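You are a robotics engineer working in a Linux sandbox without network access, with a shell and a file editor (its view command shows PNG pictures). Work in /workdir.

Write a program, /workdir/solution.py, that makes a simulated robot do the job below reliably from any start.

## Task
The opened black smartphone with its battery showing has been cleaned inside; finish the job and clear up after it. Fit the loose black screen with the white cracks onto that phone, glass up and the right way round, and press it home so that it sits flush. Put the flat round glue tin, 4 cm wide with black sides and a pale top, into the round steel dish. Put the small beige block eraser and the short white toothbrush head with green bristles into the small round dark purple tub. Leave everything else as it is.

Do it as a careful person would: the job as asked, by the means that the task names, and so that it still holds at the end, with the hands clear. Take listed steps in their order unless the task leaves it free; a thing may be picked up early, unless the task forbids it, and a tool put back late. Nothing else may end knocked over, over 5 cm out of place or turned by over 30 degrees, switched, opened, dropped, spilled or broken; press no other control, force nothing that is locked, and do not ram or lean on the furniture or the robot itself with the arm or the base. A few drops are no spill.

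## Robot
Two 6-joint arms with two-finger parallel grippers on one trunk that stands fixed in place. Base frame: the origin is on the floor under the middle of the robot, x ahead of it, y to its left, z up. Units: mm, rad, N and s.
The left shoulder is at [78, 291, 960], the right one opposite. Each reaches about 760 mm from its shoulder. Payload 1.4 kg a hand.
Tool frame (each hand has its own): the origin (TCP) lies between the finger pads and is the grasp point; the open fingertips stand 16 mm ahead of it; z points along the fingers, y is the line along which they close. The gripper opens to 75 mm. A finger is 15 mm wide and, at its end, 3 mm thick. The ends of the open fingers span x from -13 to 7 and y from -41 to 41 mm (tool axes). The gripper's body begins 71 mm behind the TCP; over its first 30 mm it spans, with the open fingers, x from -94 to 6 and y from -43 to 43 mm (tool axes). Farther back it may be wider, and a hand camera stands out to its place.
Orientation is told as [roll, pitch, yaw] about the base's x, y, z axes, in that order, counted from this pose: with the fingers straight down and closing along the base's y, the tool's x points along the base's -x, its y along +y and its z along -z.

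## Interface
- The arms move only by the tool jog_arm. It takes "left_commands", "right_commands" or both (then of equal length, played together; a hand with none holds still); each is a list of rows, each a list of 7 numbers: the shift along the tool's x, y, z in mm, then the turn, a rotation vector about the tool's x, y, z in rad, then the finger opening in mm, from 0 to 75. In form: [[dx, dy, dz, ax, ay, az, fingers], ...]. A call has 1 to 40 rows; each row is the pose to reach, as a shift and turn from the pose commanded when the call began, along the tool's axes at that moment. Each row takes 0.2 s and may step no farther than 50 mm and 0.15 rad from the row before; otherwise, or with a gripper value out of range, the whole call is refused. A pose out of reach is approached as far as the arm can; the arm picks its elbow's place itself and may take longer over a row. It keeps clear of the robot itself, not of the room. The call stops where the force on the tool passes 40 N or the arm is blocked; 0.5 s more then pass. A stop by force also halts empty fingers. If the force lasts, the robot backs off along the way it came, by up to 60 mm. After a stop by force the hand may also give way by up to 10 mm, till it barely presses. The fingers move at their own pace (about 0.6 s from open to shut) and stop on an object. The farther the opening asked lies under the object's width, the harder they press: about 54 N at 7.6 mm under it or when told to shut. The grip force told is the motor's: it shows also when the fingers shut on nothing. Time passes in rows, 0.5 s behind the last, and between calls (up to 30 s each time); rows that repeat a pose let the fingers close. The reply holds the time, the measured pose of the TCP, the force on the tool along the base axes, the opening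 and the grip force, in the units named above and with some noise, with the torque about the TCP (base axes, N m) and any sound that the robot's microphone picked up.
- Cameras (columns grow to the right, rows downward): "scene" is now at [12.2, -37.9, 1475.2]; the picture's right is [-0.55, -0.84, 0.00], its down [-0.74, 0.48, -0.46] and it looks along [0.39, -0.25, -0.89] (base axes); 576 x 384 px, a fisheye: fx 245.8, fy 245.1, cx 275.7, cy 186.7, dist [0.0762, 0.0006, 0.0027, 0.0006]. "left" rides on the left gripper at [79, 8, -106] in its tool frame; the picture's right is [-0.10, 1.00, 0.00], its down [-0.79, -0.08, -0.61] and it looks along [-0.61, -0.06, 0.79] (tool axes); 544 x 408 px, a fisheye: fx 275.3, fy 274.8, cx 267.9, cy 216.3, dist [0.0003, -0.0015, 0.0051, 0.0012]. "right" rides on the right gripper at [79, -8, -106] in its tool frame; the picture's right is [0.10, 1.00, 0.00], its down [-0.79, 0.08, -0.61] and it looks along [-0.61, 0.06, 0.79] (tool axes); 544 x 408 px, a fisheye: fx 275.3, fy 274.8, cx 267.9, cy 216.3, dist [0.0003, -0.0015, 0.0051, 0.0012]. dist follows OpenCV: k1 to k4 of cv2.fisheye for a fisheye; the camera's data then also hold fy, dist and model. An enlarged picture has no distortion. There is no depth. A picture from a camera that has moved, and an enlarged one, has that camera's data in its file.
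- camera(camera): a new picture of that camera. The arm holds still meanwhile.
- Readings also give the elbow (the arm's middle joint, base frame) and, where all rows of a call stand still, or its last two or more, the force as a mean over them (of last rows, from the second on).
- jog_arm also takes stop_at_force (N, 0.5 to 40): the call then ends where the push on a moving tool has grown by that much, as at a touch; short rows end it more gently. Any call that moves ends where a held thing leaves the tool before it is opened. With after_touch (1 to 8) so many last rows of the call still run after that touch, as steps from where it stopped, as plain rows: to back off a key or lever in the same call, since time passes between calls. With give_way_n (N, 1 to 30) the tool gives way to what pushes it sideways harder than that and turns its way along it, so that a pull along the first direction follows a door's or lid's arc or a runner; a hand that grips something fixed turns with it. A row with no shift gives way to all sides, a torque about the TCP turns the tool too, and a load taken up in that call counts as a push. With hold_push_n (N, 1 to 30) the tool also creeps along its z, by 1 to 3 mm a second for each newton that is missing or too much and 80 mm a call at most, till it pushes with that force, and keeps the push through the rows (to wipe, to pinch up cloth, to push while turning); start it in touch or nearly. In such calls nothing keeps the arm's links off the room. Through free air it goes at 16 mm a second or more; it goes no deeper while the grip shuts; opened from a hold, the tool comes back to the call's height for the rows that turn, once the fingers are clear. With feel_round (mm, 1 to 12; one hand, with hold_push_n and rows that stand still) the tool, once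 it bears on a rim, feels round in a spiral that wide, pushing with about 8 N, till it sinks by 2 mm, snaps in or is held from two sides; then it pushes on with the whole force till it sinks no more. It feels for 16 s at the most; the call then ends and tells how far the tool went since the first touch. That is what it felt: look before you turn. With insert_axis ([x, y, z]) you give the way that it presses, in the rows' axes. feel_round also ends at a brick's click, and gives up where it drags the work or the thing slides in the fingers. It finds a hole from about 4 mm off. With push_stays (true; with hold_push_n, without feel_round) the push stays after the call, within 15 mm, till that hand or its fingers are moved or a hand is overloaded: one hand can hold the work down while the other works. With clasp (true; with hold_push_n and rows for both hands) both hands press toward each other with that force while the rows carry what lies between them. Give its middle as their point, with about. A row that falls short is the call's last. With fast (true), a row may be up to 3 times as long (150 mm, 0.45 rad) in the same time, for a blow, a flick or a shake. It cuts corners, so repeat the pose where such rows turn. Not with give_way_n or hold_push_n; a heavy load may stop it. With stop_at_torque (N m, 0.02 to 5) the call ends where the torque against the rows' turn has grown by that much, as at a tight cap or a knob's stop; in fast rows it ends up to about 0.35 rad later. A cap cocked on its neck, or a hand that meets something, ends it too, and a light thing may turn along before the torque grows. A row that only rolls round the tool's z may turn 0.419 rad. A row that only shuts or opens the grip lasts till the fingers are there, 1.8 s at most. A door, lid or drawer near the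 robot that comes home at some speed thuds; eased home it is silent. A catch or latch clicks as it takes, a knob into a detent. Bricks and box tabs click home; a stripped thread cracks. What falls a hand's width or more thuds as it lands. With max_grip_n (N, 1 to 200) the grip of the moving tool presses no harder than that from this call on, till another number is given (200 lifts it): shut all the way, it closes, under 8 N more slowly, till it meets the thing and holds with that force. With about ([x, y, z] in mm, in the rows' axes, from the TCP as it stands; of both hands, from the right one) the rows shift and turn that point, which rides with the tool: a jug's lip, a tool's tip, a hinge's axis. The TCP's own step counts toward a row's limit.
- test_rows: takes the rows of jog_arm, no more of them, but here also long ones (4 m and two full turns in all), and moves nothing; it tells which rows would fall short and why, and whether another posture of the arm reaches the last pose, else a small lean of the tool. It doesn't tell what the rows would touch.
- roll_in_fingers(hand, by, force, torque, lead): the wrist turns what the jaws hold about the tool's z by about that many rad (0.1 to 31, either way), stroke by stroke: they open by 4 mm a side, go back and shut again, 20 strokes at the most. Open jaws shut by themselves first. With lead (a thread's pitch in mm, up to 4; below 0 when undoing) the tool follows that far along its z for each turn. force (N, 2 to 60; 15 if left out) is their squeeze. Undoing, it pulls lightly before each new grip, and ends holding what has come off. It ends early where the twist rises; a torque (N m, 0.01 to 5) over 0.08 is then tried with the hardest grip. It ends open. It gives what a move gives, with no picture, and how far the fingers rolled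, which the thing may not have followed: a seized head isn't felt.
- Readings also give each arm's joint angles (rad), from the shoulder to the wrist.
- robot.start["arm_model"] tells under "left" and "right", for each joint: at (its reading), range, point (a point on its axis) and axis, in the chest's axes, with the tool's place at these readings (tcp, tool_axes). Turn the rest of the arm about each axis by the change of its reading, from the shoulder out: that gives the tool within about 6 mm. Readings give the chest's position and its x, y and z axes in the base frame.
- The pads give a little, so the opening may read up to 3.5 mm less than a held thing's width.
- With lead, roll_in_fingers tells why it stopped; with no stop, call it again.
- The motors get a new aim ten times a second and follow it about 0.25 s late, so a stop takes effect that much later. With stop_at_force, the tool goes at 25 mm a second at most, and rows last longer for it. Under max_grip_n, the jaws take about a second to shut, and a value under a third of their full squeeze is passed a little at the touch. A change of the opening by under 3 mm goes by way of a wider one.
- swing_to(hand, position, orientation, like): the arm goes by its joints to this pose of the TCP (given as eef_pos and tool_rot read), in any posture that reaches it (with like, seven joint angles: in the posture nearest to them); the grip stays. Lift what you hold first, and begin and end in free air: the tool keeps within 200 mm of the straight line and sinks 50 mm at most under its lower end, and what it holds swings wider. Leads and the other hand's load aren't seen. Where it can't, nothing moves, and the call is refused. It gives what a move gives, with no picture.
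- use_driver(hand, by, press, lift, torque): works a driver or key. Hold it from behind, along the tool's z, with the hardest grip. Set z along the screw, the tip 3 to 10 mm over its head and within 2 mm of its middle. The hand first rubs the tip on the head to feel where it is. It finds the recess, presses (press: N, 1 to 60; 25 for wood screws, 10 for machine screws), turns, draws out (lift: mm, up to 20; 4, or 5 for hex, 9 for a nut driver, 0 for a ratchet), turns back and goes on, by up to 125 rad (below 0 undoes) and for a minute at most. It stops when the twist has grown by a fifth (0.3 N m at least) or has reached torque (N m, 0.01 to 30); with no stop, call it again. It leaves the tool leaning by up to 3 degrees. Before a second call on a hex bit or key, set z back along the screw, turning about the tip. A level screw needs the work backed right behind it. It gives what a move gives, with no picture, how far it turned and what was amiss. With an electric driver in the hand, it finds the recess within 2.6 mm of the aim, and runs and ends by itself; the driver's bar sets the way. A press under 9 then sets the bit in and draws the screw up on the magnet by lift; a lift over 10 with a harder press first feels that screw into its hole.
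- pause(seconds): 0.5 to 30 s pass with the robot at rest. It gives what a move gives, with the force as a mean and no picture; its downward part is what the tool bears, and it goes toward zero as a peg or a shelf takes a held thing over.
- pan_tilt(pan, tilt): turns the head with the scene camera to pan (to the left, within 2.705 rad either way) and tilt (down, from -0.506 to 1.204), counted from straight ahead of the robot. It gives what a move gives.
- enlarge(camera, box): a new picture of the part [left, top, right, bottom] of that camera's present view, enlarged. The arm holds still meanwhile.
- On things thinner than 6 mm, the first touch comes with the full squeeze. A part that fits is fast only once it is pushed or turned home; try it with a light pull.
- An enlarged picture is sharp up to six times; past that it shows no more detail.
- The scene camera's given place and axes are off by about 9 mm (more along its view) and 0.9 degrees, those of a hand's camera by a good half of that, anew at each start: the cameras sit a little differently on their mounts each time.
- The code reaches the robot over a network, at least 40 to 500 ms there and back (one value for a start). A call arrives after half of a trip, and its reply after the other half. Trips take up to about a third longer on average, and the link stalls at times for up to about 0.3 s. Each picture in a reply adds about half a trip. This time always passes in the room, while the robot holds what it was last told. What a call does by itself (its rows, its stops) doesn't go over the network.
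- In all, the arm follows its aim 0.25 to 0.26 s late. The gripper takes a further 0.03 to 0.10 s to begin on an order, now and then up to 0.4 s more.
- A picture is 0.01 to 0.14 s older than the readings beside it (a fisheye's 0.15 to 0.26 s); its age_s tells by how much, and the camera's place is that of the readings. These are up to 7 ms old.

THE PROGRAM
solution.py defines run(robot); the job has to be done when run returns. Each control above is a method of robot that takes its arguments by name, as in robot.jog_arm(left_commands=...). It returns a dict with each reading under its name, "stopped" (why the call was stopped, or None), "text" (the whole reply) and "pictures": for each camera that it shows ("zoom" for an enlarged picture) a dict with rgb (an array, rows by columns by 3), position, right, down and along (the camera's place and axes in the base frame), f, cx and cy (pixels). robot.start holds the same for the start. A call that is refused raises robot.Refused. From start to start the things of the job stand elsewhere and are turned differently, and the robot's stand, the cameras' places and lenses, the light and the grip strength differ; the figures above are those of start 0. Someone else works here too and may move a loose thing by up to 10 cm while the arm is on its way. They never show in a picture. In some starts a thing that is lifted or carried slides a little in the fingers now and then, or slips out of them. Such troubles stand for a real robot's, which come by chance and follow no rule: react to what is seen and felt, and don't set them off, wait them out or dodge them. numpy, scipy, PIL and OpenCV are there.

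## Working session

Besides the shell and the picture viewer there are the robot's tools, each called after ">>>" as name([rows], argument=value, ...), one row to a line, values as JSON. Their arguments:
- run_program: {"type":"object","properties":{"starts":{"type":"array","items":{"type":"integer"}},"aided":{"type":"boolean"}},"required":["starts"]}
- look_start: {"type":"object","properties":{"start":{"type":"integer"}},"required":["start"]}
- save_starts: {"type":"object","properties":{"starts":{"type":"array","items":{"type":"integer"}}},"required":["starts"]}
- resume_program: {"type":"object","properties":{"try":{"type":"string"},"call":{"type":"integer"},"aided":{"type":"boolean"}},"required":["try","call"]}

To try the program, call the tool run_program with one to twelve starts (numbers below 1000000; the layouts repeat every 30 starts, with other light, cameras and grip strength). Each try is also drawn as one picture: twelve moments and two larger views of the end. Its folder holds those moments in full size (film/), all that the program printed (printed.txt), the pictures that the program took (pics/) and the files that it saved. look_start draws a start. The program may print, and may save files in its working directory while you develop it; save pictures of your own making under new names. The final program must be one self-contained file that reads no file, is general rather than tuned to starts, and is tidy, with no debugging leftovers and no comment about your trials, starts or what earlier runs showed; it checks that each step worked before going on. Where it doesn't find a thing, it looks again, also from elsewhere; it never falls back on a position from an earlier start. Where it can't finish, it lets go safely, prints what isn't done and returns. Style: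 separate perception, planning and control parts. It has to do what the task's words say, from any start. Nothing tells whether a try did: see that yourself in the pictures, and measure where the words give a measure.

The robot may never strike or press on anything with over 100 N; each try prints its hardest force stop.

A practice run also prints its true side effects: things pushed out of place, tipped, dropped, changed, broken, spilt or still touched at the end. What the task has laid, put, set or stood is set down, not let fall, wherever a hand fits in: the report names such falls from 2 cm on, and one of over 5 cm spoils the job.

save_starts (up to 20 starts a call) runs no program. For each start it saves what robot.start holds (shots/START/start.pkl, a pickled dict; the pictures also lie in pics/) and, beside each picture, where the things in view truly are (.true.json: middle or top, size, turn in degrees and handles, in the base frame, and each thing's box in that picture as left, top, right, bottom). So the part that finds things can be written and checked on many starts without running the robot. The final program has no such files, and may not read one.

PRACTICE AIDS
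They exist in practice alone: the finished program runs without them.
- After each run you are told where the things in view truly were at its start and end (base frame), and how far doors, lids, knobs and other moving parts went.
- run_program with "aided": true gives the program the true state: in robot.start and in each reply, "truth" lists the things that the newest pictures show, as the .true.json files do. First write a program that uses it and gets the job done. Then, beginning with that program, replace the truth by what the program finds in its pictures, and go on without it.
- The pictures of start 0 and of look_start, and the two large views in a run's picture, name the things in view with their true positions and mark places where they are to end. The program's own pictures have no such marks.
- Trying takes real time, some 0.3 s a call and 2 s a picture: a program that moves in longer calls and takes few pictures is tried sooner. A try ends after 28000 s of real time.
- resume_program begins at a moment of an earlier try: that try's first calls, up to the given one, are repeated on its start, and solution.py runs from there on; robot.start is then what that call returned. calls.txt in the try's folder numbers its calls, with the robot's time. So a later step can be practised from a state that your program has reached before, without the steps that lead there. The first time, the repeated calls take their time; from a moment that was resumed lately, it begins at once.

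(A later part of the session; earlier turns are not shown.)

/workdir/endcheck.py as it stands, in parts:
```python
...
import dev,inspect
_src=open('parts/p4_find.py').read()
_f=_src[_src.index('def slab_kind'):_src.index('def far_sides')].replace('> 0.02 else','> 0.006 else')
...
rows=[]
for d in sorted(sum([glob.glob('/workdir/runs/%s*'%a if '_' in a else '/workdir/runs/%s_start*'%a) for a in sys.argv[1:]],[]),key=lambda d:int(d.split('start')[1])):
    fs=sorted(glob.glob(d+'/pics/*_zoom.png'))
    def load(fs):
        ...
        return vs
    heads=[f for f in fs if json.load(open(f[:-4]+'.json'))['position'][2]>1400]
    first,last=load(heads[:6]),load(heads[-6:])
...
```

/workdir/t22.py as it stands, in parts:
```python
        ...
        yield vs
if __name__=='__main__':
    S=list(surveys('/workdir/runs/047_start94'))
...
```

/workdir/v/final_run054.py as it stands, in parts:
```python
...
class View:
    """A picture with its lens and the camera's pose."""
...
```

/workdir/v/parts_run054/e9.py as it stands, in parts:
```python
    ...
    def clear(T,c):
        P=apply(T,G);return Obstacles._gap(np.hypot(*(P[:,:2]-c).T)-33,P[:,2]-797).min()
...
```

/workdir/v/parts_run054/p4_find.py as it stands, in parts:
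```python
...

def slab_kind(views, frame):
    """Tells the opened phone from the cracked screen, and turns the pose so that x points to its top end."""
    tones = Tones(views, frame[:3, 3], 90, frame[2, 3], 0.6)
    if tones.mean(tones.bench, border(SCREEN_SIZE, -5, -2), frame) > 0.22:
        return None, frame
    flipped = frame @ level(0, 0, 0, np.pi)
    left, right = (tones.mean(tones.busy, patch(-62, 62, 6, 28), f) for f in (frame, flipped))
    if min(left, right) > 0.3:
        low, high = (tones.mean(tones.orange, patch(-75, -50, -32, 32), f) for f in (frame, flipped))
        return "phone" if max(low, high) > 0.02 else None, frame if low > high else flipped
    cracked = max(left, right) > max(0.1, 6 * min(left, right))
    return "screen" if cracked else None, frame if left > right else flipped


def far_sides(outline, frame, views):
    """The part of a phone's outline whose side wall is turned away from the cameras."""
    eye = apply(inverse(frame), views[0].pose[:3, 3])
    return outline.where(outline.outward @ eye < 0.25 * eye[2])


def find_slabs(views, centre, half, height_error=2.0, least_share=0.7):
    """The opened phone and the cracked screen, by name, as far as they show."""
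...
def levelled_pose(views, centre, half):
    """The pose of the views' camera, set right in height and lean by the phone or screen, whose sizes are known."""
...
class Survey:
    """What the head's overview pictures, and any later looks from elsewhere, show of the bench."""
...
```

```bash
cd /workdir && nproc && cat > orangeall.py <<'E'
import sys,json
from dev import *
import dev
from multiprocessing import Pool
def SAY(*a): pass
REC=[]
_src=open('parts/p4_find.py').read()
_f=_src[_src.index('def slab_kind'):_src.index('def far_sides')].replace('        return "phone" if max(low, high) > 0.02 else','        REC.append((frame[:3,3].copy(),low,high))\n        return "phone" if max(low, high) > 0.006 else')
dev.REC=REC
exec(_f,dev.__dict__)
def one(d):
    cv2.setNumThreads(1)
    fs=sorted(glob.glob(d+'/pics/*_zoom.png'))
    heads=[f for f in fs if json.load(open(f[:-4]+'.json'))['position'][2]>1400]
    if len(heads)<12: return d,None
    def load(fs):
        vs=[]
        for f in fs:
            j=json.load(open(f[:-4]+'.json'));j['rgb']=cv2.imread(f)[...,::-1].copy();vs.append(View(j))
        return vs
    first,last=load(heads[:6]),load(heads[-6:])
    REC.clear()
    P=levelled_pose(first,Survey.CENTRE,Survey.HALF)
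    for v in first+last: v.pose=P
    ph=find_slabs(first,Survey.CENTRE,Survey.HALF).get('phone')
    n=len(REC)
    late=find_slabs(last,Survey.CENTRE,Survey.HALF)
    if ph is None: return d,'no phone'
    true=[(round(max(a,b),3),round(min(a,b),3)) for p,a,b in REC[:n] if np.linalg.norm(p[:2]-ph[:2,3])<20]
    false=[round(max(a,b),3) for p,a,b in REC[:n] if np.linalg.norm(p[:2]-ph[:2,3])>=20]+[round(max(a,b),3) for p,a,b in REC[n:]]
    return d,(min(t[0] for t in true),max(t[1] for t in true),max(false,default=None),list(late))
if __name__=='__main__':
    ds=sorted(sum([glob.glob('/workdir/runs/%s_start*'%a) for a in sys.argv[1:]],[]))
    with Pool(4) as p:
        for d,r in p.imap(one,ds): print(d.split('/')[-1],r,flush=True)
E
time python3 orangeall.py 054 055 056 057 058
```

```text
2
054_start100 (0.094, 0.0, 0.013, ['screen'])
054_start95 (0.078, 0.0, 0.005, ['screen'])
054_start96 (0.067, 0.0, 0.0, ['screen'])
054_start97 (0.093, 0.0, 0.012, ['screen'])
054_start98 (0.075, 0.0, None, ['screen'])
054_start99 (0.084, 0.0, 0.011, ['screen'])
055_start101 (0.083, 0.0, 0.011, ['screen'])
055_start102 (0.075, 0.0, None, ['screen'])
055_start103 (0.098, 0.0, None, ['screen'])
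055_start104 (0.076, 0.0, 0.003, ['screen'])
055_start105 (0.06, 0.0, 0.0, ['screen'])
055_start106 (0.091, 0.0, 0.0, ['screen'])
056_start107 (0.086, 0.0, 0.011, ['screen'])
056_start108 (0.058, 0.0, None, ['screen'])
056_start109 (0.073, 0.0, None, ['screen'])
056_start110 (0.082, 0.0, 0.011, ['screen'])
056_start111 (0.071, 0.0, 0.0, ['screen'])
056_start112 (0.06, 0.0, 0.003, ['screen'])
057_start113 (0.086, 0.0, 0.0, ['screen'])
057_start114 (0.05, 0.0, 0.003, ['screen'])
057_start115 (0.017, 0.0, None, ['screen'])
057_start116 (0.066, 0.0, 0.01, ['screen'])
057_start117 (0.075, 0.0, 0.002, ['screen'])
057_start118 (0.062, 0.0, None, ['screen'])
058_start119 (0.078, 0.0, None, ['screen'])
058_start120 (0.052, 0.0, None, ['screen'])
058_start121 (0.081, 0.0, 0.0, ['screen'])
058_start122 (0.074, 0.0, 0.0, ['screen'])
058_start123 (0.079, 0.0, 0.001, ['screen'])
058_start124 (0.091, 0.0, 0.002, ['screen'])
real	1m51.844s
user	3m21.384s
sys	0m3.696s
```

```bash
cd /workdir && cmp solution.py runs/058_start124/solution.py && cmp solution.py runs/054_start95/solution.py && echo "identical to tried file"; python3 -m py_compile solution.py && echo compiles; grep -nE "^(import|from) " solution.py; echo ---; grep -nE "open\(|pickle|imread|imwrite|np\.load|np\.save|truth|KEEP|SAY|#dbg|robot\.start|\bstart [0-9]|trial|earlier run" solution.py; echo ---; grep -n "print(" solution.py; sed -n 1,20p solution.py; grep -n "^# [A-Z]" solution.py; echo; grep -h "Starting over\|Could not\|Giving up" runs/05[4-8]_start*/printed.txt | sort | uniq -c; grep -l "slipped" runs/05[4-8]_start*/printed.txt | wc -l
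```

```text
identical to tried file
compiles
9:import copy
10:import itertools
11:from dataclasses import dataclass, replace
13:import cv2
14:import numpy as np
15:from scipy.ndimage import gaussian_filter1d, map_coordinates
16:from scipy.optimize import least_squares, linprog
17:from scipy.spatial.transform import Rotation
---
1330:        self.nominal = Arm(robot.start, side)
1332:        self.reply = robot.start
1338:        self.mount = inverse(self.reading()) @ View(robot.start["pictures"][side]).pose
---
1511:                print("The way back is blocked:", reason)
1553:            print("Could not draw back:", reason)
1892:            print("Could not look from there:", reason)
1913:            print("Starting over:", reason)
1969:        print("Giving up:", reason)
1972:    print("Not done: " + "; ".join(job.undone.values()) if job.undone else "The job is done.")
"""Fits a cracked screen onto an opened phone, then puts a glue tin, an eraser and a brush head away.

Perception maps the bench with the head's camera, and places the hands' cameras on that map.
Planning chooses an arm, a grip and a clear way for each thing.
Control moves the soft arms by sight, checks every step, and starts a step over where it went wrong.
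Lengths are in mm, angles in rad, and poses are 4 x 4 matrices.
"""

import copy
import itertools
from dataclasses import dataclass, replace

import cv2
import numpy as np
from scipy.ndimage import gaussian_filter1d, map_coordinates
from scipy.optimize import least_squares, linprog
from scipy.spatial.transform import Rotation


# ======================================================================
21:# Geometry
98:# Perception: cameras
200:# Perception: fitting known outlines to edges
320:# Perception: where a hand truly is
326:# Silhouette of a finger in the tool's axes: (x, z) along the back edge of its
459:# Perception: finding the things of the job
811:# For each thing: its finder, its usual height and the least score; and the same for a thing that has fallen over.
932:# Planning: the arm's reach
1034:# Planning: grips, releases and ways that keep clear of things
1308:# Control: one hand
1318:# Pictures that make no sense can also end a step, by way of the fits.
1580:# Control: the job

      1 Starting over: stopped in row 10 (right hand): the held thing left the tool; the commanded pose is now the measured one
      1 Starting over: stopped in row 11 (right hand): the held thing left the tool; the commanded pose is now the measured one
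      2 Starting over: stopped in row 12 (left hand): the held thing left the tool; the commanded pose is now the measured one
      1 Starting over: stopped in row 16 (left hand): the held thing left the tool; the commanded pose is now the measured one
      1 Starting over: stopped in row 3 (right hand): the held thing left the tool; the commanded pose is now the measured one
      1 Starting over: stopped in row 4 (left hand): the held thing left the tool; the commanded pose is now the measured one
      1 Starting over: stopped in row 5 (right hand): the held thing left the tool; the commanded pose is now the measured one
      1 Starting over: stopped in row 8 (right hand): the held thing left the tool; the commanded pose is now the measured one
      1 Starting over: stopped in row 9 (left hand): the held thing left the tool; the commanded pose is now the measured one
      6 Starting over: the brush has moved
      1 Starting over: the eraser is not where it was
      1 Starting over: the fingers missed the eraser
      5 Starting over: the tin has moved
0
```

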